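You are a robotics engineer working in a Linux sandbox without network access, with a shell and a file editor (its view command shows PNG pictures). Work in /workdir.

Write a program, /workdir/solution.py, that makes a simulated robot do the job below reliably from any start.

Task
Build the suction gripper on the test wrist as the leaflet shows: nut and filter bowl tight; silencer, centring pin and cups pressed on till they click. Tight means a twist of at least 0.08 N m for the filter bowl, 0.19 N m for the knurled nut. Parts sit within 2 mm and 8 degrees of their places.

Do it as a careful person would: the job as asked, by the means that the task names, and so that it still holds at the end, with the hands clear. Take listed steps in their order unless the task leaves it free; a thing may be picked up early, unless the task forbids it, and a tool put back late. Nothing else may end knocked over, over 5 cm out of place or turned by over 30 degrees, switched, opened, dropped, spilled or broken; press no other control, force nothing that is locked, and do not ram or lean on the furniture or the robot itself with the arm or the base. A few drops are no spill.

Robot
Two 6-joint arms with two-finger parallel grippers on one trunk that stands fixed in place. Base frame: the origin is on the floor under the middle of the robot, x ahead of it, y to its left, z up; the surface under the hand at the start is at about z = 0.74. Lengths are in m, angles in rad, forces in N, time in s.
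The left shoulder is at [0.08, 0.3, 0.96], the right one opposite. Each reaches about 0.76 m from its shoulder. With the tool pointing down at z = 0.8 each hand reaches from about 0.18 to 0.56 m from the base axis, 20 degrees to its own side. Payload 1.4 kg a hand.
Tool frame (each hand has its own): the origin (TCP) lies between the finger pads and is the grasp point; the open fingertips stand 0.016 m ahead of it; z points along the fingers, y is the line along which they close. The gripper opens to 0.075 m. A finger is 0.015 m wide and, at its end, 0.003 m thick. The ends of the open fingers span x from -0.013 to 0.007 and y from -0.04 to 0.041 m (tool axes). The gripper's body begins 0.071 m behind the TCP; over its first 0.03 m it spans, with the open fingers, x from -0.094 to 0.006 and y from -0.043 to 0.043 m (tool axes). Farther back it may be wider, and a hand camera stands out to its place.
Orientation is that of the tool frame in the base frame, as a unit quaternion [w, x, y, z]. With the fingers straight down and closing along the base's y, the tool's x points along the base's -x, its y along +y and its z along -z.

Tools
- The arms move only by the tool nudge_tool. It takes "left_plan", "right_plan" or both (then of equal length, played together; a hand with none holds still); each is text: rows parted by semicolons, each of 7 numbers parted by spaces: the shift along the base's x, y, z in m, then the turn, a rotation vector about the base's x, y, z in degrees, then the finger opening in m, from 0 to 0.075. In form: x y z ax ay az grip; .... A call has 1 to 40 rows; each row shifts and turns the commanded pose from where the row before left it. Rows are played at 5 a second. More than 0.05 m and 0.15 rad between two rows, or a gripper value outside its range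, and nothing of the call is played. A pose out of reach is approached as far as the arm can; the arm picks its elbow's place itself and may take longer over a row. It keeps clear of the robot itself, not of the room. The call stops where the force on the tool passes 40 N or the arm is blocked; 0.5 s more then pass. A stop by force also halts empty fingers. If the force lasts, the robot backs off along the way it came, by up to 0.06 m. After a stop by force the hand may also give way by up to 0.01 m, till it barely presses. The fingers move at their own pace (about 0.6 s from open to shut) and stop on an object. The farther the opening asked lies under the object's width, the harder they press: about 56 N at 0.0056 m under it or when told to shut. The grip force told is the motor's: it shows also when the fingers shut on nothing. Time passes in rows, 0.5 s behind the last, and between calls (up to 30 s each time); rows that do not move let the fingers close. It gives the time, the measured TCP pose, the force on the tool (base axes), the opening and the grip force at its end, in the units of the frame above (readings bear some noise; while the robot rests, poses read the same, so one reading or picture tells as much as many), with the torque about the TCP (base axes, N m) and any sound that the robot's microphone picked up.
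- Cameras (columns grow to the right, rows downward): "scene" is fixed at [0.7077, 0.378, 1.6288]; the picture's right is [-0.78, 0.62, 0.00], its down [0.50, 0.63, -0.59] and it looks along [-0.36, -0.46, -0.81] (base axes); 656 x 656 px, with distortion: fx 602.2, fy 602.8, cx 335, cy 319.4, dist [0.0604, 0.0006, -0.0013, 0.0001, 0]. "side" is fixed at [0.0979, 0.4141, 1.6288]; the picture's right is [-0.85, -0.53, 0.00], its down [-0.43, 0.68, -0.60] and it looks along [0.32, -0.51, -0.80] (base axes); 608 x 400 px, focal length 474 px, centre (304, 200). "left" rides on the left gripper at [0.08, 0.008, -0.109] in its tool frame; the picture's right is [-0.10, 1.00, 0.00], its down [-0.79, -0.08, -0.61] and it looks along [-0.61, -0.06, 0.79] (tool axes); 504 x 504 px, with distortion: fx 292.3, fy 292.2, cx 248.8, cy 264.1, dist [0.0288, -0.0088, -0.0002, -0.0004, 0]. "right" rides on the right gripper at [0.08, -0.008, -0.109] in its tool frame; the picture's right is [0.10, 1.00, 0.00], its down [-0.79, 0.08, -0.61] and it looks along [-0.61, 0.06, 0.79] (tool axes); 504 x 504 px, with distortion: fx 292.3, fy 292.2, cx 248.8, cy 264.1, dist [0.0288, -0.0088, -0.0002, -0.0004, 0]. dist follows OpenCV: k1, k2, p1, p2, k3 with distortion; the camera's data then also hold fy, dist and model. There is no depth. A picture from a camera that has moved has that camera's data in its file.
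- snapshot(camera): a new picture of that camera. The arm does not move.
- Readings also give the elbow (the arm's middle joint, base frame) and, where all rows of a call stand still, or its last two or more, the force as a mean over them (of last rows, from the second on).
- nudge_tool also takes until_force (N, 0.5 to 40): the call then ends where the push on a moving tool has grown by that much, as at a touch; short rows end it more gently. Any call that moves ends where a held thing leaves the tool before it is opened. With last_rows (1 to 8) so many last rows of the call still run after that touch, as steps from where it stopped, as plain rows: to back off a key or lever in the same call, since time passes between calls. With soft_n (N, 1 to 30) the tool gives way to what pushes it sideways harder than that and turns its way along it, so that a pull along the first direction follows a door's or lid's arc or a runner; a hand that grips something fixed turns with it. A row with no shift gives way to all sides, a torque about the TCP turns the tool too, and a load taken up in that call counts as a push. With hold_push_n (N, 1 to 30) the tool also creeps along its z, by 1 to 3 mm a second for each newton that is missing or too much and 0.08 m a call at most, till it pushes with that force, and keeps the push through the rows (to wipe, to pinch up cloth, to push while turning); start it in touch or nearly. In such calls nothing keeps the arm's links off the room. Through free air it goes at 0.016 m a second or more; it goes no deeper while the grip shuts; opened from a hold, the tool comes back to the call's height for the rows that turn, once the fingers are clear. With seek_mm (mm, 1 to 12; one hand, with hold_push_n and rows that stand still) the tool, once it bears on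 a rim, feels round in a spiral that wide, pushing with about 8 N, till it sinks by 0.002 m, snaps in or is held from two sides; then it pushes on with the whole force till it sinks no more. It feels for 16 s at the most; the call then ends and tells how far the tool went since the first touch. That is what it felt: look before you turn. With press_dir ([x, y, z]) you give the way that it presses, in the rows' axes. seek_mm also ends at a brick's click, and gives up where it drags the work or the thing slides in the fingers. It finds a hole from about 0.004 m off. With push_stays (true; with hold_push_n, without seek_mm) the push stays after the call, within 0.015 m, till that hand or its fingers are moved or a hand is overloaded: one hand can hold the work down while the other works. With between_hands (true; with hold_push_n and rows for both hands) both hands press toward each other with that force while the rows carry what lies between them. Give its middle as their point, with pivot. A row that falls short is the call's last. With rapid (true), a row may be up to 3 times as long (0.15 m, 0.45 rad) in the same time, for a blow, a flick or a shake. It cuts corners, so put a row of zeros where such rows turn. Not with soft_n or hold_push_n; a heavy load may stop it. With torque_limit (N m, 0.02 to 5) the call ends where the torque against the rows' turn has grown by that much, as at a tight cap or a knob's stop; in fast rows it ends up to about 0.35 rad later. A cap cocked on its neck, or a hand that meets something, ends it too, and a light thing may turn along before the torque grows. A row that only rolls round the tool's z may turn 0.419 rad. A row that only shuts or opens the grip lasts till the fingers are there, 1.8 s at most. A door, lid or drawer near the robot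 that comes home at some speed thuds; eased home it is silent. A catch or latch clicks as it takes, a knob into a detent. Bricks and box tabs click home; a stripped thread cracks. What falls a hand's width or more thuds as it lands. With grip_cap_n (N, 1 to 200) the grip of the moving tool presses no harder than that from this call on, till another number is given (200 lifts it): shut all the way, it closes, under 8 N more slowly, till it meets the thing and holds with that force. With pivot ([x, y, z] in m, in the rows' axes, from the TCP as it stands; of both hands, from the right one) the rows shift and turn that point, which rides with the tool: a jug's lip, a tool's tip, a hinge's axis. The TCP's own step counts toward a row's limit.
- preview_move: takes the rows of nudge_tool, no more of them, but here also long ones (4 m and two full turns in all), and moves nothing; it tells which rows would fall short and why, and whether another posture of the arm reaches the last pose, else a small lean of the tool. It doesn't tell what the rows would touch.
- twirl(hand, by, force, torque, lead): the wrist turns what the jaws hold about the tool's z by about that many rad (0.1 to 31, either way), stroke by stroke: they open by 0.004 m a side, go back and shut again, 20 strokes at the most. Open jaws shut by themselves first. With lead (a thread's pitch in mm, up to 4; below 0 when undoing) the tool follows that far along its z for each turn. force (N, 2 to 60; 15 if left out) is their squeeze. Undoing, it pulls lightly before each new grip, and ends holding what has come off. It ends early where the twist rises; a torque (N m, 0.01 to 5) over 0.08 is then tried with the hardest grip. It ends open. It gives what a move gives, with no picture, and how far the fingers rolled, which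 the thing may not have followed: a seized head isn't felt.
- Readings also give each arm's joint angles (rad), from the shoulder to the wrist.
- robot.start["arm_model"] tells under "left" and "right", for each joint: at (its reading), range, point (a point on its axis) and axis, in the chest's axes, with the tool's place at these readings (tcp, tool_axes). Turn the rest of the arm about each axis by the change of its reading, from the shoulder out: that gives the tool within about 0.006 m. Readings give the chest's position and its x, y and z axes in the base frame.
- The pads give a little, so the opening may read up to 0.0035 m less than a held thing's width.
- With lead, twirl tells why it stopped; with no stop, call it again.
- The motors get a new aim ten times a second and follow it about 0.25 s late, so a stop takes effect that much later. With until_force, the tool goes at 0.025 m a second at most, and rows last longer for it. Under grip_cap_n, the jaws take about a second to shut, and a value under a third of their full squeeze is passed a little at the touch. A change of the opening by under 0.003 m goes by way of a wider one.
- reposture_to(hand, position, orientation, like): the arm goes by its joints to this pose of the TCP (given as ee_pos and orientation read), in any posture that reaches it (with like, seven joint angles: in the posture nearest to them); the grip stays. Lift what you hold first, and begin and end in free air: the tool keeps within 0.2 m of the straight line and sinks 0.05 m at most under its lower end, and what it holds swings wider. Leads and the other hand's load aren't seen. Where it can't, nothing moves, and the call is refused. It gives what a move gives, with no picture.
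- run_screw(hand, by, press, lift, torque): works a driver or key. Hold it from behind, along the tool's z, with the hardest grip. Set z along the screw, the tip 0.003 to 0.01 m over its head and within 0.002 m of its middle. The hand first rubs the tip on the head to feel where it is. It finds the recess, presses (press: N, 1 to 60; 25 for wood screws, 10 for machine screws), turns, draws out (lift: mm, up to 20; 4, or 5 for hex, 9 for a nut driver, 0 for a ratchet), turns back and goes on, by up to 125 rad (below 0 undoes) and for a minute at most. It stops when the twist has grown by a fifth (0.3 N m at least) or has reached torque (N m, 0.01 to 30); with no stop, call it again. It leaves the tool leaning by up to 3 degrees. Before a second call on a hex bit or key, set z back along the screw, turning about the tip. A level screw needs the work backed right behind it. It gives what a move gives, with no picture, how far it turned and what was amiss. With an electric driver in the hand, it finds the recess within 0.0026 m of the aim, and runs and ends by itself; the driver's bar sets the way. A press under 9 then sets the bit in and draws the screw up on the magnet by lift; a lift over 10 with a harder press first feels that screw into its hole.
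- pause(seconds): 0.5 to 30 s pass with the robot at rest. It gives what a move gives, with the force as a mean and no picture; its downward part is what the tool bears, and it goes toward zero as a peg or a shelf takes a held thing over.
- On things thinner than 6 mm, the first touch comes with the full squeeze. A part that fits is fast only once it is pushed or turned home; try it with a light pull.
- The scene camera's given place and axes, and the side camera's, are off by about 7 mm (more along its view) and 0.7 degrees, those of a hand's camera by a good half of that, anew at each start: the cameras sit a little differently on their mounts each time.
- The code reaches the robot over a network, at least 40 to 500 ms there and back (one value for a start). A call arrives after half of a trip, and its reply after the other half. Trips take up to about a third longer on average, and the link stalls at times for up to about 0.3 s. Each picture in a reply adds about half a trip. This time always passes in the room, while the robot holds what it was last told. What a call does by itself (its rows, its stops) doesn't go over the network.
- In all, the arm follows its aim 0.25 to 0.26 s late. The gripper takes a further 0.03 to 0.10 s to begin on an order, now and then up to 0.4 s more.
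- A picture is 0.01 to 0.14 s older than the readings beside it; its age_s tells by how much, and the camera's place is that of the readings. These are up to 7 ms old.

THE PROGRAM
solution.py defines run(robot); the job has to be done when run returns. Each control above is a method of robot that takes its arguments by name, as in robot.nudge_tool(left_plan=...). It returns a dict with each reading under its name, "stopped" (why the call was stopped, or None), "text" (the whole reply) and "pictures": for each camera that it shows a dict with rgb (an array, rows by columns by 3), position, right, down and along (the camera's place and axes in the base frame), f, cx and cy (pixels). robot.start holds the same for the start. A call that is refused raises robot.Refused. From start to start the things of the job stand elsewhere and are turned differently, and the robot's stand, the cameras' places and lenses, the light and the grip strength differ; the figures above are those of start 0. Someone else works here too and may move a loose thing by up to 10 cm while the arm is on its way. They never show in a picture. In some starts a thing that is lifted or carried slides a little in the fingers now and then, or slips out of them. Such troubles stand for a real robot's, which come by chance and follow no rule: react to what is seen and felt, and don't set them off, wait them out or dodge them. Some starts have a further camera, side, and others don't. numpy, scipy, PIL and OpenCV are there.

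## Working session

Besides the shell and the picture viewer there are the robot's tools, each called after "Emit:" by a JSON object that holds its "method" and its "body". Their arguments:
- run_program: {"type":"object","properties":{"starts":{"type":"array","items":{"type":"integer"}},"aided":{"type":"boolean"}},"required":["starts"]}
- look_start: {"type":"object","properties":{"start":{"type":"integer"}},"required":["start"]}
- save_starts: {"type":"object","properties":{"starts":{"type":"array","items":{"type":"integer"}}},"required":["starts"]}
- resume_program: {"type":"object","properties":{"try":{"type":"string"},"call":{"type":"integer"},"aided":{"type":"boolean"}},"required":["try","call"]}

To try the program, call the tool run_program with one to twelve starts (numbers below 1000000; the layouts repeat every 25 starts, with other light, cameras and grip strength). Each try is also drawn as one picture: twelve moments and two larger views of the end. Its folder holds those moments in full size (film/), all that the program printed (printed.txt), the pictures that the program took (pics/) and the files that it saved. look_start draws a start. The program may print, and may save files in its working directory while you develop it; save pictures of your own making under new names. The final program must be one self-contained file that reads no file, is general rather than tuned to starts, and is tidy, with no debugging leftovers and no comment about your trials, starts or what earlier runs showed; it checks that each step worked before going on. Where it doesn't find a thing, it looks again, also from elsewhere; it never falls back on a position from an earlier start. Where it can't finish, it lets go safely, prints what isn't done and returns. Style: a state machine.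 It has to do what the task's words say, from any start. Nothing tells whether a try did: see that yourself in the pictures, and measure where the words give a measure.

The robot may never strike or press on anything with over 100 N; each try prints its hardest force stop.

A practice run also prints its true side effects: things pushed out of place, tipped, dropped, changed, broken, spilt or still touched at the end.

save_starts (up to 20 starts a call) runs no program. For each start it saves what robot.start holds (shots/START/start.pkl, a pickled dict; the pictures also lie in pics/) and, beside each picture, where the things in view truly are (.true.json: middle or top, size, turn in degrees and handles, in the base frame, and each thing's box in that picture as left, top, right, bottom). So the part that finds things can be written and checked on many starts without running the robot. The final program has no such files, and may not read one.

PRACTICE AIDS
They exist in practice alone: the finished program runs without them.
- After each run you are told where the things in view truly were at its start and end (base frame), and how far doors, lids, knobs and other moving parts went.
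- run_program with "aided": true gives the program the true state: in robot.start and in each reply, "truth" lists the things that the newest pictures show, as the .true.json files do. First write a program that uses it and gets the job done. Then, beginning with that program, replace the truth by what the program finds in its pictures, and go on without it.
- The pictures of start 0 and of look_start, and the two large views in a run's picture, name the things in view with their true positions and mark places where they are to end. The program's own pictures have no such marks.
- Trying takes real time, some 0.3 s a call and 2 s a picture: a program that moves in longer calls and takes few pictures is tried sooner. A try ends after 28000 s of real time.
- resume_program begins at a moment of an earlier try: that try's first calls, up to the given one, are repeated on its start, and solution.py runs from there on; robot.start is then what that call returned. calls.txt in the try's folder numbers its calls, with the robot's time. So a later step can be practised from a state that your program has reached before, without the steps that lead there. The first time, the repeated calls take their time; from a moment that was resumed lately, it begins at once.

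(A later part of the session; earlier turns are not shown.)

```bash
cd /workdir; grep -E "RESULT|BUG|TROUBLE" runs/040_*/log.txt | cut -c1-170; echo; cat /tmp/w2/out.txt | tail -50
```

```text
runs/040_start202/log.txt:58 104.5 ===== RESULT survey [] []
runs/040_start202/log.txt:60 109.2 ===== RESULT mani lean 0 tilt 10 h 8.5 skew 10
runs/040_start202/log.txt:71 126.5 ===== RESULT    held op -1.2 fit 0.53 skew 1 lean 0 [[2, -1, 'tilt', 0]]
runs/040_start202/log.txt:81 141.7 ===== RESULT    put aside [[1, 0, 'tilt', 0]] 0
runs/040_start202/log.txt:86 153.7 ===== RESULT pin lean 14 tilt 10 h 6.1 skew 14
runs/040_start202/log.txt:95 166.9 ===== RESULT    held op -0.8 fit 0.51 skew 7 lean 7 [[-2, 1, 'tilt', 8]]
runs/040_start202/log.txt:105 185.7 ===== RESULT    put aside [[1, -1, 'tilt', 0]] 0
runs/040_start202/log.txt:107 192.9 ===== RESULT cup lean 0 tilt 10 h 18.9 skew 0
runs/040_start202/log.txt:115 203.8 ===== RESULT    held op -1.1 fit 0.63 skew 0 lean 0 [[-1, 1, 'tilt', 0]]
runs/040_start202/log.txt:125 219.2 ===== RESULT    put aside [[-1, 1, 'tilt', 0]] 0
runs/040_start202/log.txt:127 223.5 ===== RESULT bowl lean 0 tilt 10 h 29.2 skew 0
runs/040_start202/log.txt:138 240.7 ===== RESULT    held op -0.9 fit 0.51 skew 0 lean 0 [[-1, 0, 'tilt', 1]]
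runs/040_start202/log.txt:148 255.3 ===== RESULT    put aside [[0, 0, 'tilt', 0]] 0
runs/040_start202/log.txt:153 266.3 ===== RESULT nut lean -7 tilt 14 h 17.0 skew 7
runs/040_start202/log.txt:164 283.5 ===== RESULT    held op +0.1 fit 0.61 skew 7 lean 1 [[0, -1, 'tilt', 1]]
runs/040_start202/log.txt:174 298.8 ===== RESULT    put aside [[1, -1, 'tilt', 0]] 0
runs/040_start202/log.txt:179 309.5 ===== RESULT sile lean 7 tilt 10 h 11.1 skew 7
runs/040_start202/log.txt:187 320.6 ===== RESULT    held op -0.4 fit 0.74 skew 0 lean 8 [[-3, 1, 'tilt', 8]]
runs/040_start202/log.txt:197 336.1 ===== RESULT    put aside [[-1, 0, 'tilt', 0]] 0
runs/040_start202/log.txt:199 340.0 ===== RESULT elem lean -7 tilt 10 h 15.5 skew 7
runs/040_start202/log.txt:207 351.5 ===== RESULT    held op -1.1 fit 0.64 skew 3 lean 4 [[-1, 1, 'tilt', 3]]
runs/040_start202/log.txt:217 369.0 ===== RESULT    put aside [[0, 1, 'tilt', 0]] 0
runs/040_start202/log.txt:219 374.7 ===== RESULT coup lean 0 tilt 14 h 6.5 skew 0
runs/040_start202/log.txt:227 386.7 ===== RESULT    held op -1.0 fit 0.53 skew 0 lean 0 [[0, 0, 'tilt', 1]]
runs/040_start202/log.txt:237 405.6 ===== RESULT    put aside [[0, 0, 'tilt', 0]] 0
runs/040_start202/log.txt:239 412.7 ===== RESULT cup lean 7 tilt 14 h 17.2 skew 7
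runs/040_start202/log.txt:247 423.9 ===== RESULT    held op -0.8 fit 0.66 skew 6 lean 3 [[-20, 102, 'tilt', 0]]
runs/040_start209/log.txt:55 82.4 ===== RESULT survey [] []
runs/040_start209/log.txt:57 86.1 ===== RESULT cart lean -7 tilt 10 h 18.1 skew 7
runs/040_start209/log.txt:65 93.9 ===== RESULT    held op -0.5 fit 0.70 skew 2 lean 5 [[-8, 0, 'tilt', 6]]
runs/040_start209/log.txt:75 110.8 ===== RESULT    put aside [[-11, -1, 'tilt', 0]] 0
runs/040_start209/log.txt:77 113.4 ===== TROUBLE the ejector body isn't where it was
runs/040_start209/log.txt:81 122.7 ===== RESULT coup lean 0 tilt 10 h 8.5 skew 0
runs/040_start209/log.txt:89 131.5 ===== RESULT    held op -1.0 fit 0.63 skew 0 lean 1 [[-10, -1, 'tilt', 2]]
runs/040_start209/log.txt:99 148.7 ===== RESULT    put aside [[-7, 0, 'tilt', 0]] 0
runs/040_start209/log.txt:101 152.3 ===== RESULT cup lean -14 tilt 14 h 8.2 skew 14
runs/040_start209/log.txt:112 165.1 ===== RESULT    held op -0.3 fit 0.59 skew 8 lean 6 [[-10, 2, 'tilt', 5]]
runs/040_start209/log.txt:122 177.6 ===== RESULT    put aside [[-9, 0, 'tilt', 0]] 0
runs/040_start209/log.txt:124 179.8 ===== RESULT sile lean 0 tilt 10 h 24.4 skew 0
runs/040_start209/log.txt:132 187.9 ===== RESULT    held op -0.7 fit 0.70 skew 0 lean 0 [[-9, 1, 'tilt', 1]]
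runs/040_start209/log.txt:142 201.8 ===== RESULT    put aside [[-11, -1, 'tilt', 0]] 0
runs/040_start209/log.txt:144 204.6 ===== RESULT nut lean 14 tilt 10 h 15.5 skew 14
runs/040_start209/log.txt:152 213.0 ===== RESULT    held op +0.5 fit 0.64 skew 10 lean 4 [[-10, 0, 'tilt', 4]]
runs/040_start209/log.txt:153 217.8 ===== TROUBLE the knurled nut has left the fingers
runs/040_start209/log.txt:156 220.4 ===== TROUBLE stopped in row 1 (right hand): the held thing left the tool; the commanded pose is now the measured one
runs/040_start209/log.txt:160 229.5 ===== RESULT pin lean -14 tilt 10 h 6.1 skew 14
runs/040_start209/log.txt:168 238.0 ===== RESULT    held op -0.6 fit 0.68 skew 7 lean 6 [[-10, 0, 'tilt', 6]]
runs/040_start209/log.txt:178 253.0 ===== RESULT    put aside [[-11, -1, 'tilt', 0]] 0
runs/040_start209/log.txt:180 257.3 ===== RESULT stem lean -14 tilt 14 h 30.0 skew 14
runs/040_start209/log.txt:188 265.9 ===== RESULT    held op -1.4 fit 0.65 skew 9 lean 5 [[-10, 1, 'tilt', 6]]
runs/040_start209/log.txt:198 279.1 ===== RESULT    put aside [[-8, 0, 'tilt', 0]] 0
runs/040_start209/log.txt:200 282.2 ===== RESULT cup lean 0 tilt 10 h 18.9 skew 0
runs/040_start209/log.txt:208 290.7 ===== RESULT    held op -1.1 fit 0.64 skew 0 lean 0 [[92, -2, 'tilt', 0]]
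runs/040_start209/log.txt:218 301.6 ===== RESULT    put aside [[90, 40, 'tilt', 0]] 0
runs/040_start209/log.txt:220 305.2 ===== RESULT elem lean -7 tilt 10 h 11.0 skew 7
runs/040_start209/log.txt:228 313.6 ===== RESULT    held op -1.1 fit 0.62 skew 0 lean 7 [[-9, -1, 'tilt', 8]]
runs/040_start209/log.txt:238 325.9 ===== RESULT    put aside [[-8, 1, 'tilt', 0]] 0
runs/040_start209/log.txt:243 335.7 ===== RESULT mani lean 0 tilt 10 h 8.5 skew 9
runs/040_start209/log.txt:248 341.4 ===== TROUBLE the hand doesn't get down to the manifold
runs/040_start212/log.txt:123 198.8 ===== RESULT survey [] []
runs/040_start212/log.txt:128 209.6 ===== RESULT cup lean 7 tilt 10 h 8.1 skew 7
runs/040_start212/log.txt:136 219.1 ===== RESULT    held op -0.9 fit 0.55 skew 3 lean 3 [[-54, -24, 'tilt', 0]]
runs/040_start212/log.txt:146 232.8 ===== RESULT    put aside [[-7, -149, 'tilt', 0]] 0
runs/040_start212/log.txt:148 236.1 ===== RESULT mani lean 7 tilt 10 h 5.8 skew 12
runs/040_start212/log.txt:153 242.2 ===== TROUBLE the hand doesn't get down to the manifold
runs/040_start212/log.txt:160 255.3 ===== RESULT cart lean 14 tilt 14 h 24.9 skew 14
runs/040_start212/log.txt:173 273.1 ===== RESULT    held op -0.6 fit 0.70 skew 9 lean 4 [[-1, -1, 'tilt', 4]]
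runs/040_start212/log.txt:183 287.0 ===== RESULT    put aside [[-1, -1, 'tilt', 0]] 0
runs/040_start212/log.txt:185 289.8 ===== RESULT stem lean 0 tilt 10 h 31.5 skew 0
runs/040_start212/log.txt:193 298.9 ===== RESULT    held op -1.5 fit 0.44 skew 0 lean 0 [[-1, -1, 'tilt', 2]]
runs/040_start212/log.txt:203 312.6 ===== RESULT    put aside [[-1, -1, 'tilt', 0]] 0
runs/040_start212/log.txt:205 318.8 ===== RESULT elem lean -7 tilt 10 h 11.0 skew 7
runs/040_start212/log.txt:213 327.9 ===== RESULT    held op -1.2 fit 0.51 skew 1 lean 9 [[-2, 2, 'tilt', 7]]
runs/040_start212/log.txt:223 344.8 ===== RESULT    put aside [[0, -1, 'tilt', 0]] 0
runs/040_start212/log.txt:225 349.8 ===== RESULT stem lean -14 tilt 14 h 30.0 skew 14
runs/040_start212/log.txt:237 365.6 ===== RESULT    held op -1.5 fit 0.52 skew 9 lean 5 [[-1, -1, 'tilt', 6]]
runs/040_start212/log.txt:247 379.2 ===== RESULT    put aside [[-1, -1, 'tilt', 0]] 0
runs/040_start212/log.txt:249 382.3 ===== RESULT sile lean 0 tilt 10 h 24.4 skew 0
runs/040_start213/log.txt:73 118.5 ===== RESULT survey [] []
runs/040_start213/log.txt:75 123.1 ===== RESULT elem lean 0 tilt 35 h 16.5 skew 0
runs/040_start213/log.txt:84 134.5 ===== RESULT    held op -1.3 fit 0.59 skew 0 lean 1 [[-2, -2, 'tilt', 2]]
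runs/040_start213/log.txt:94 152.6 ===== RESULT    put aside [[-1, -1, 'tilt', 0]] 0
runs/040_start213/log.txt:96 158.3 ===== RESULT cup lean -7 tilt 10 h 8.1 skew 7
runs/040_start213/log.txt:104 168.1 ===== RESULT    held op -0.6 fit 0.52 skew 3 lean 4 [[-97, 89, 'tilt', 0]]
runs/040_start213/log.txt:114 180.4 ===== RESULT    put aside [[-65, 104, 'tilt', 0]] 0
runs/040_start213/log.txt:119 188.8 ===== RESULT body lean -14 tilt 10 h 11.2 skew 14
runs/040_start213/log.txt:127 199.2 ===== RESULT    held op +0.6 fit 0.65 skew 7 lean 7 [[0, 0, 'tilt', 7]]
runs/040_start213/log.txt:137 212.3 ===== RESULT    put aside [[0, 0, 'tilt', 0]] 0
runs/040_start213/log.txt:142 221.8 ===== RESULT stem lean -14 tilt 14 h 21.2 skew 14
runs/040_start213/log.txt:153 236.7 ===== RESULT    held op -1.3 fit 0.50 skew 0 lean 15 [[-3, -1, 'tilt', 16]]
runs/040_start213/log.txt:163 249.7 ===== RESULT    put aside [[-1, -1, 'tilt', 0]] 0
runs/040_start213/log.txt:165 253.5 ===== RESULT cup lean -14 tilt 10 h 8.2 skew 14
runs/040_start213/log.txt:173 263.6 ===== RESULT    held op -0.1 fit 0.56 skew 13 lean 1 [[-67, 102, 'tilt', 0]]
runs/040_start213/log.txt:183 276.3 ===== RESULT    put aside [[-66, 124, 'tilt', 0]] 0
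runs/040_start213/log.txt:188 285.0 ===== RESULT nut lean 14 tilt 10 h 10.2 skew 14
runs/040_start213/log.txt:196 294.6 ===== RESULT    held op +1.3 fit 0.61 skew 10 lean 4 [[-1, -2, 'tilt', 5]]
runs/040_start213/log.txt:206 307.1 ===== RESULT    put aside [[0, -1, 'tilt', 0]] 0
runs/040_start213/log.txt:208 310.2 ===== RESULT plat lean 0 tilt 14 h 4.5 skew 10
runs/040_start213/log.txt:216 320.5 ===== RESULT    held op -0.7 fit 0.40 skew 2 lean 3 [[-1, 0, 'tilt', 0]]
runs/040_start213/log.txt:226 335.5 ===== RESULT    put aside [[-1, 0, 'tilt', 0]] 0
runs/040_start213/log.txt:228 339.2 ===== RESULT sile lean 0 tilt 10 h 24.4 skew 0
runs/040_start213/log.txt:236 349.0 ===== RESULT    held op -0.8 fit 0.70 skew 0 lean 0 [[-1, 0, 'tilt', 0]]
runs/040_start213/log.txt:246 362.9 ===== RESULT    put aside [[-1, 0, 'tilt', 0]] 0
runs/040_start213/log.txt:251 374.0 ===== RESULT pin lean 14 tilt 35 h 6.1 skew 14
runs/040_start215/log.txt:63 91.8 ===== RESULT survey [] []
runs/040_start215/log.txt:65 96.8 ===== RESULT elem lean 14 tilt 10 h 11.2 skew 14
runs/040_start215/log.txt:73 105.3 ===== RESULT    held op -1.1 fit 0.61 skew 1 lean 14 [[-1, -2, 'tilt', 14]]
runs/040_start215/log.txt:83 117.0 ===== RESULT    put aside [[-1, -2, 'tilt', 0]] 0
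runs/040_start215/log.txt:85 120.8 ===== RESULT stem lean 0 tilt 20 h 31.5 skew 0
runs/040_start215/log.txt:97 135.2 ===== RESULT    held op -1.8 fit 0.54 skew 0 lean 1 [[-2, -2, 'tilt', 1]]
runs/040_start215/log.txt:107 148.7 ===== RESULT    put aside [[-2, -1, 'tilt', 0]] 0
runs/040_start215/log.txt:112 157.0 ===== RESULT cup lean 0 tilt 14 h 18.9 skew 0
runs/040_start215/log.txt:120 165.5 ===== RESULT    held op -1.0 fit 0.56 skew 0 lean 1 [[-2, -2, 'tilt', 2]]
runs/040_start215/log.txt:130 177.7 ===== RESULT    put aside [[-1, -2, 'tilt', 0]] 0
runs/040_start215/log.txt:135 186.4 ===== RESULT sile lean 0 tilt 10 h 24.4 skew 0
runs/040_start215/log.txt:143 194.9 ===== RESULT    held op -0.7 fit 0.63 skew 0 lean 0 [[-1, -1, 'tilt', 1]]
runs/040_start215/log.txt:153 207.3 ===== RESULT    put aside [[-1, -2, 'tilt', 0]] 0
runs/040_start215/log.txt:158 215.6 ===== RESULT mani lean -7 tilt 14 h 5.8 skew 12
runs/040_start215/log.txt:167 225.9 ===== RESULT    held op +0.3 fit 0.54 skew 7 lean 1 [[0, -2, 'tilt', 1]]
runs/040_start215/log.txt:177 237.3 ===== RESULT    put aside [[-1, -2, 'tilt', 0]] 0
runs/040_start215/log.txt:182 245.4 ===== RESULT stem lean 7 tilt 10 h 21.1 skew 7
runs/040_start215/log.txt:190 253.9 ===== RESULT    held op -1.2 fit 0.52 skew 1 lean 8 [[-2, -2, 'tilt', 8]]
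runs/040_start215/log.txt:200 265.0 ===== RESULT    put aside [[-2, -2, 'tilt', 0]] 0
runs/040_start215/log.txt:205 273.2 ===== RESULT plat lean 0 tilt 25 h 4.5 skew 10
runs/040_start215/log.txt:215 284.7 ===== RESULT    held op -1.6 fit 0.56 skew 1 lean 0 [[-1, -3, 'tilt', 0]]
runs/040_start215/log.txt:225 298.1 ===== RESULT    put aside [[-2, -2, 'tilt', 0]] 0
runs/040_start215/log.txt:230 306.3 ===== RESULT cart lean 14 tilt 10 h 24.9 skew 14
runs/040_start215/log.txt:239 316.2 ===== RESULT    held op -0.8 fit 0.79 skew 4 lean 10 [[-2, -2, 'tilt', 10]]
runs/040_start215/log.txt:249 327.7 ===== RESULT    put aside [[-2, -2, 'tilt', 0]] 0
runs/040_start215/log.txt:251 331.0 ===== RESULT pin lean 7 tilt 10 h 6.0 skew 7
runs/040_start216/log.txt:61 114.8 ===== RESULT survey [] []
runs/040_start216/log.txt:66 125.8 ===== RESULT elem lean -14 tilt 10 h 11.2 skew 14
runs/040_start216/log.txt:74 137.7 ===== RESULT    held op -1.2 fit 0.57 skew 0 lean 15 [[-1, 0, 'tilt', 14]]
runs/040_start216/log.txt:84 153.4 ===== RESULT    put aside [[-1, 0, 'tilt', 0]] 0
runs/040_start216/log.txt:86 159.5 ===== RESULT stem lean 0 tilt 29 h 31.5 skew 0
runs/040_start216/log.txt:95 176.2 ===== TROUBLE the hand doesn't get down to the cup stem
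runs/040_start216/log.txt:102 192.3 ===== RESULT cup lean 0 tilt 19 h 18.9 skew 0
runs/040_start216/log.txt:110 204.0 ===== RESULT    held op -1.3 fit 0.47 skew 0 lean 1 [[-257, 29, 'tilt', 0]]
runs/040_start216/log.txt:120 220.3 ===== RESULT    put aside [[-106, -6, 'tilt', 0]] 0
runs/040_start216/log.txt:122 224.7 ===== RESULT sile lean 0 tilt 25 h 24.4 skew 0
runs/040_start216/log.txt:133 242.1 ===== RESULT    held op -0.8 fit 0.67 skew 0 lean 0 [[-2, 0, 'tilt', 1]]
runs/040_start216/log.txt:143 260.1 ===== RESULT    put aside [[-2, -1, 'tilt', 0]] 0
runs/040_start216/log.txt:148 272.4 ===== RESULT mani lean -7 tilt 10 h 5.8 skew 12
runs/040_start216/log.txt:153 280.0 ===== TROUBLE the hand doesn't get down to the manifold
runs/040_start216/log.txt:160 296.2 ===== RESULT stem lean 7 tilt 10 h 21.1 skew 7
runs/040_start216/log.txt:171 313.8 ===== RESULT    held op -1.3 fit 0.52 skew 0 lean 7 [[-1, -1, 'tilt', 8]]
runs/040_start216/log.txt:181 331.4 ===== RESULT    put aside [[-2, -1, 'tilt', 0]] 0
runs/040_start216/log.txt:186 342.8 ===== RESULT plat lean 0 tilt 14 h 4.5 skew 9
runs/040_start216/log.txt:195 356.6 ===== RESULT    held op -0.5 fit 0.44 skew 0 lean 0 [[-2, -1, 'tilt', 0]]
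runs/040_start216/log.txt:205 372.2 ===== RESULT    put aside [[-1, -1, 'tilt', 0]] 0
runs/040_start216/log.txt:210 383.5 ===== RESULT cart lean 14 tilt 14 h 24.9 skew 15
runs/040_start216/log.txt:220 399.4 ===== RESULT    held op -0.8 fit 0.79 skew 11 lean 5 [[-2, -2, 'tilt', 3]]
runs/040_start216/log.txt:230 416.0 ===== RESULT    put aside [[-2, -1, 'tilt', 0]] 0
runs/040_start216/log.txt:232 419.9 ===== RESULT pin lean 7 tilt 10 h 6.0 skew 7
runs/040_start216/log.txt:240 431.9 ===== RESULT    held op -0.8 fit 0.50 skew 1 lean 5 [[-2, -2, 'tilt', 6]]
runs/040_start216/log.txt:250 449.8 ===== RESULT    put aside [[-2, -2, 'tilt', 0]] 0
runs/040_start308/log.txt:65 96.0 ===== RESULT survey [] []
runs/040_start308/log.txt:67 100.3 ===== RESULT cart lean -14 tilt 10 h 18.2 skew 14
runs/040_start308/log.txt:75 108.8 ===== RESULT    held op -0.7 fit 0.69 skew 0 lean 16 [[0, 2, 'tilt', 17]]
runs/040_start308/log.txt:85 121.2 ===== RESULT    put aside [[0, 1, 'tilt', 0]] 0
runs/040_start308/log.txt:90 129.6 ===== RESULT body lean 0 tilt 14 h 18.5 skew 10
runs/040_start308/log.txt:98 138.6 ===== RESULT    held op -0.0 fit 0.57 skew 1 lean 0 [[-1, 0, 'tilt', 0]]
runs/040_start308/log.txt:108 152.5 ===== RESULT    put aside [[-1, 1, 'tilt', 0]] 0
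runs/040_start308/log.txt:110 155.9 ===== RESULT mani lean 7 tilt 10 h 5.8 skew 12
runs/040_start308/log.txt:115 161.4 ===== TROUBLE the hand doesn't get down to the manifold
runs/040_start308/log.txt:122 175.6 ===== RESULT elem lean -7 tilt 14 h 11.0 skew 7
runs/040_start308/log.txt:135 192.4 ===== RESULT    held op -1.3 fit 0.61 skew 2 lean 4 [[-2, 2, 'tilt', 6]]
runs/040_start308/log.txt:145 205.3 ===== RESULT    put aside [[-2, 2, 'tilt', 0]] 0
runs/040_start308/log.txt:150 215.4 ===== RESULT coup lean 0 tilt 10 h 8.5 skew 0
runs/040_start308/log.txt:159 226.7 ===== RESULT    held op -1.1 fit 0.63 skew 0 lean 0 [[0, 1, 'tilt', 0]]
runs/040_start308/log.txt:169 240.2 ===== RESULT    put aside [[0, 1, 'tilt', 0]] 0
runs/040_start308/log.txt:174 250.4 ===== RESULT pin lean 14 tilt 10 h 6.1 skew 14
runs/040_start308/log.txt:182 259.0 ===== RESULT    held op -0.4 fit 0.57 skew 8 lean 7 [[-1, 1, 'tilt', 7]]
runs/040_start308/log.txt:192 274.2 ===== RESULT    put aside [[-1, 2, 'tilt', 0]] 0
runs/040_start308/log.txt:194 279.6 ===== RESULT cup lean 14 tilt 10 h 8.2 skew 14
runs/040_start308/log.txt:202 288.5 ===== RESULT    held op -0.2 fit 0.55 skew 11 lean 3 [[-1, 1, 'tilt', 0]]
runs/040_start308/log.txt:212 303.3 ===== RESULT    put aside [[-2, 2, 'tilt', 0]] 0
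runs/040_start308/log.txt:214 308.1 ===== RESULT cup lean 0 tilt 10 h 18.9 skew 0
runs/040_start308/log.txt:222 317.0 ===== RESULT    held op -1.1 fit 0.56 skew 0 lean 0 [[-118, 28, 'tilt', 0]]
runs/040_start308/log.txt:232 329.8 ===== RESULT    put aside [[-101, -38, 'tilt', 0]] 0
runs/040_start308/log.txt:234 333.1 ===== RESULT body lean -14 tilt 14 h 13.9 skew 14
runs/040_start308/log.txt:242 342.3 ===== RESULT    held op +0.6 fit 0.60 skew 9 lean 5 [[-1, 2, 'tilt', 5]]
runs/040_start314/log.txt:61 88.3 ===== RESULT survey [] []
runs/040_start314/log.txt:66 98.0 ===== RESULT sile lean 14 tilt 14 h 22.0 skew 14
runs/040_start314/log.txt:74 107.1 ===== RESULT    held op -0.1 fit 0.78 skew 16 lean 1 [[-1, 1, 'tilt', 1]]
runs/040_start314/log.txt:84 120.4 ===== RESULT    put aside [[-1, 1, 'tilt', 0]] 0
runs/040_start314/log.txt:89 130.1 ===== RESULT pin lean -14 tilt 10 h 6.1 skew 14
runs/040_start314/log.txt:97 139.1 ===== RESULT    held op -0.4 fit 0.65 skew 6 lean 8 [[-1, 1, 'tilt', 8]]
runs/040_start314/log.txt:107 151.4 ===== RESULT    put aside [[0, 0, 'tilt', 0]] 0
runs/040_start314/log.txt:109 156.1 ===== RESULT cup lean 0 tilt 10 h 18.9 skew 0
runs/040_start314/log.txt:117 165.1 ===== RESULT    held op -0.9 fit 0.52 skew 0 lean 0 [[16, 83, 'tilt', 0]]
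runs/040_start314/log.txt:127 179.8 ===== RESULT    put aside [[-105, -42, 'tilt', 0]] 0
runs/040_start314/log.txt:129 184.3 ===== RESULT stem lean -7 tilt 25 h 21.1 skew 7
runs/040_start314/log.txt:139 197.0 ===== RESULT    held op -1.4 fit 0.50 skew 0 lean 6 [[-1, 0, 'tilt', 7]]
runs/040_start314/log.txt:149 211.2 ===== RESULT    put aside [[0, 1, 'tilt', 0]] 0
runs/040_start314/log.txt:151 214.0 ===== RESULT cart lean 0 tilt 10 h 26.3 skew 0
runs/040_start314/log.txt:159 223.2 ===== RESULT    held op -1.2 fit 0.64 skew 0 lean 0 [[-1, 1, 'tilt', 2]]
runs/040_start314/log.txt:169 235.7 ===== RESULT    put aside [[-1, 1, 'tilt', 0]] 0
runs/040_start314/log.txt:174 245.0 ===== RESULT mani lean -7 tilt 10 h 5.8 skew 12
runs/040_start314/log.txt:182 255.9 ===== TROUBLE the fingers missed the manifold
runs/040_start314/log.txt:186 267.5 ===== RESULT coup lean 0 tilt 10 h 8.5 skew 0
runs/040_start314/log.txt:196 280.8 ===== RESULT    held op -1.3 fit 0.61 skew 0 lean 0 [[-1, 1, 'tilt', 0]]
runs/040_start314/log.txt:206 299.4 ===== RESULT    put aside [[-1, 0, 'tilt', 0]] 0
runs/040_start314/log.txt:211 309.5 ===== RESULT pin lean -7 tilt 10 h 6.0 skew 7
runs/040_start314/log.txt:219 318.8 ===== RESULT    held op -0.7 fit 0.63 skew 5 lean 2 [[-1, 1, 'tilt', 2]]
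runs/040_start314/log.txt:229 334.3 ===== RESULT    put aside [[-1, 0, 'tilt', 0]] 0
runs/040_start314/log.txt:231 338.2 ===== RESULT bowl lean -14 tilt 10 h 14.3 skew 14
runs/040_start314/log.txt:239 347.4 ===== RESULT    held op -0.1 fit 0.57 skew 5 lean 11 [[-2, 0, 'tilt', 10]]
runs/040_start314/log.txt:249 360.9 ===== RESULT    put aside [[-1, 1, 'tilt', 0]] 0
runs/040_start319/log.txt:45 73.3 ===== RESULT survey [] []
runs/040_start319/log.txt:47 79.1 ===== RESULT stem lean -14 tilt 25 h 30.0 skew 15
runs/040_start319/log.txt:59 94.6 ===== RESULT    held op -1.3 fit 0.61 skew 13 lean 1 [[-3, 0, 'tilt', 2]]
runs/040_start319/log.txt:69 110.3 ===== RESULT    put aside [[-1, -1, 'tilt', 0]] 0
runs/040_start319/log.txt:71 115.8 ===== RESULT cart lean -14 tilt 20 h 18.2 skew 15
runs/040_start319/log.txt:81 127.6 ===== RESULT    held op -0.7 fit 0.80 skew 2 lean 12 [[-3, -2, 'tilt', 13]]
runs/040_start319/log.txt:91 141.7 ===== RESULT    put aside [[-3, -2, 'tilt', 0]] 0
runs/040_start319/log.txt:93 146.9 ===== RESULT cup lean 7 tilt 10 h 17.2 skew 7
runs/040_start319/log.txt:102 157.7 ===== RESULT    held op -0.9 fit 0.57 skew 2 lean 5 [[-4, -2, 'tilt', 1]]
runs/040_start319/log.txt:112 169.5 ===== RESULT    put aside [[-4, -1, 'tilt', 0]] 0
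runs/040_start319/log.txt:117 178.8 ===== RESULT mani lean 0 tilt 10 h 8.5 skew 10
runs/040_start319/log.txt:129 195.1 ===== RESULT    held op -1.2 fit 0.53 skew 2 lean 0 [[-1, -1, 'tilt', 1]]
runs/040_start319/log.txt:139 209.1 ===== RESULT    put aside [[-2, -1, 'tilt', 0]] 0
runs/040_start319/log.txt:144 221.5 ===== RESULT plat lean 0 tilt 14 h 4.5 skew 10
runs/040_start319/log.txt:156 237.3 ===== RESULT    held op -1.6 fit 0.54 skew 0 lean 0 [[-2, -1, 'tilt', 0]]
runs/040_start319/log.txt:166 254.6 ===== RESULT    put aside [[-3, -1, 'tilt', 0]] 0
runs/040_start319/log.txt:168 257.6 ===== RESULT stem lean 14 tilt 10 h 30.0 skew 14
runs/040_start319/log.txt:176 266.3 ===== RESULT    held op -1.2 fit 0.48 skew 9 lean 6 [[-5, -1, 'tilt', 6]]
runs/040_start319/log.txt:186 277.9 ===== RESULT    put aside [[-3, -1, 'tilt', 0]] 0
runs/040_start319/log.txt:188 285.5 ===== RESULT body lean -14 tilt 14 h 11.2 skew 14
runs/040_start319/log.txt:196 294.9 ===== RESULT    held op +0.2 fit 0.59 skew 6 lean 8 [[-2, -1, 'tilt', 8]]
runs/040_start319/log.txt:206 308.5 ===== RESULT    put aside [[-1, -2, 'tilt', 0]] 0
runs/040_start319/log.txt:208 312.0 ===== RESULT sile lean 0 tilt 10 h 24.4 skew 0
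runs/040_start319/log.txt:216 320.7 ===== RESULT    held op -1.1 fit 0.65 skew 0 lean 0 [[-2, -2, 'tilt', 0]]
runs/040_start319/log.txt:226 331.9 ===== RESULT    put aside [[-2, -2, 'tilt', 0]] 0
runs/040_start319/log.txt:228 335.3 ===== RESULT body lean -14 tilt 14 h 11.2 skew 14
runs/040_start319/log.txt:236 344.9 ===== RESULT    held op +0.4 fit 0.59 skew 7 lean 7 [[-3, -2, 'tilt', 7]]
runs/040_start319/log.txt:246 358.2 ===== RESULT    put aside [[-2, -2, 'tilt', 0]] 0
runs/040_start319/log.txt:248 365.3 ===== RESULT pin lean 0 tilt 25 h 8.7 skew 0
runs/040_start323/log.txt:103 186.2 ===== RESULT survey [] []
runs/040_start323/log.txt:105 190.8 ===== RESULT pin lean -7 tilt 14 h 6.0 skew 7
runs/040_start323/log.txt:117 209.7 ===== RESULT    held op -1.4 fit 0.56 skew 5 lean 2 [[0, 1, 'tilt', 2]]
runs/040_start323/log.txt:127 226.2 ===== RESULT    put aside [[0, 1, 'tilt', 0]] 0
runs/040_start323/log.txt:132 238.7 ===== RESULT coup lean 0 tilt 10 h 6.5 skew 0
runs/040_start323/log.txt:143 256.4 ===== RESULT    held op -1.3 fit 0.53 skew 0 lean 1 [[0, 0, 'tilt', 1]]
runs/040_start323/log.txt:153 272.5 ===== RESULT    put aside [[0, 0, 'tilt', 0]] 0
runs/040_start323/log.txt:155 277.8 ===== RESULT body lean -14 tilt 10 h 13.9 skew 14
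runs/040_start323/log.txt:168 300.8 ===== TROUBLE stopped in row 7 (left hand): the held thing left the tool; the commanded pose is now the measured one
runs/040_start323/log.txt:172 308.4 ===== RESULT stem lean -14 tilt 25 h 30.0 skew 14
runs/040_start323/log.txt:180 320.1 ===== RESULT    held op -1.6 fit 0.46 skew 4 lean 10 [[1, 1, 'tilt', 11]]
runs/040_start323/log.txt:190 341.3 ===== RESULT    put aside [[0, 1, 'tilt', 0]] 0
runs/040_start323/log.txt:195 353.2 ===== RESULT stem lean 14 tilt 10 h 30.0 skew 14
runs/040_start323/log.txt:203 365.0 ===== RESULT    held op -1.4 fit 0.59 skew 6 lean 8 [[1, 1, 'tilt', 9]]
runs/040_start323/log.txt:213 382.0 ===== RESULT    put aside [[0, 1, 'tilt', 0]] 0
runs/040_start323/log.txt:218 392.3 ===== RESULT mani lean 0 tilt 10 h 8.5 skew 9
runs/040_start323/log.txt:226 404.3 ===== RESULT    held op -0.7 fit 0.48 skew 0 lean 0 [[0, 0, 'tilt', 0]]
runs/040_start323/log.txt:236 419.1 ===== RESULT    put aside [[1, 0, 'tilt', 0]] 0
runs/040_start323/log.txt:241 429.5 ===== RESULT cart lean -7 tilt 14 h 25.6 skew 7
runs/040_start323/log.txt:249 440.7 ===== RESULT    held op -1.1 fit 0.71 skew 8 lean 1 [[0, 1, 'tilt', 1]]

 24:2 cou> pla> cup> 23s
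  0:3 cup> bod> 9s
  1:3 ste> ste> pla> 20s
  2:3 bod> cou> pla> 13s
  3:3 ste> cou> [ele [ 0.534 -0.178] r5 to 8 on 13] ele> man> cup:NONE[ 0.295 -0.283] 25s
  4:3 ele> ste> 18s
  5:3 bod> ste> pla> 12s
  6:3 nut> cup> bod> pla> 13s
  7:3 ste> ste> man> pla> [cup [ 0.584 -0.119] r25 to 7 on 8] 25s
  8:3 cou> bod> 14s
  9:3 [cup [ 0.541 -0.373] r5 to 11 on 13] 12s
 10:3 cup> 19s
 11:3 sil> cou> bod> pla> cup> 21s
 12:3 ele> pla> 18s
 13:3 17s
 14:3 ste> cou> sil> pla> 22s
 15:3 cou> bod> pla> 16s
 16:3 ste> ste> 18s
 17:3 11s
 18:3 cup> ele> ste> 28s
 19:3 ste> AWK pin> 16s
 20:3 cou> 19s
 21:3 13s
 22:3 car> cou> bod> 20s
 23:3 bod> 14s
 24:3 cou> pla> cup> 26s
  0:4 cup> bod> 11s
  1:4 ste> ste> 22s
  2:4 bod> cou> pla> [cup [ 0.581 -0.269] r20 to 8 on 10] 14s
  3:4 ste> cou> bod> man> pla> 15s
  4:4 ele> ste> 23s
  5:4 ste> pla> 11s
  6:4 nut> cup> bod> pla> 12s
  7:4 ste> ste> man> pla> [cup [ 0.587 -0.12 ] r25 to 8 on 7] 24s
  8:4 cou> bod> 13s
  9:4 [cup [ 0.54  -0.376] r5 to 12 on 13] 14s
 10:4 cup> man> 13s
 11:4 sil> cou> bod> pla> cup> 15s
 12:4 ele> pla> 12s
 13:4 sil> man> 12s
 14:4 ste> cou> sil> pla> 16s
 15:4 cou> bod> 13s
 16:4 ste> ste> 12s
 17:4 9s
 18:4 cup> ele> ste> 17s
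 19:4 ste> AWK cup> 11s
 20:4 cou> man> 11s
 21:4 11s
 22:4 cou> bod> 14s
 23:4 bod> pla> 10s
```

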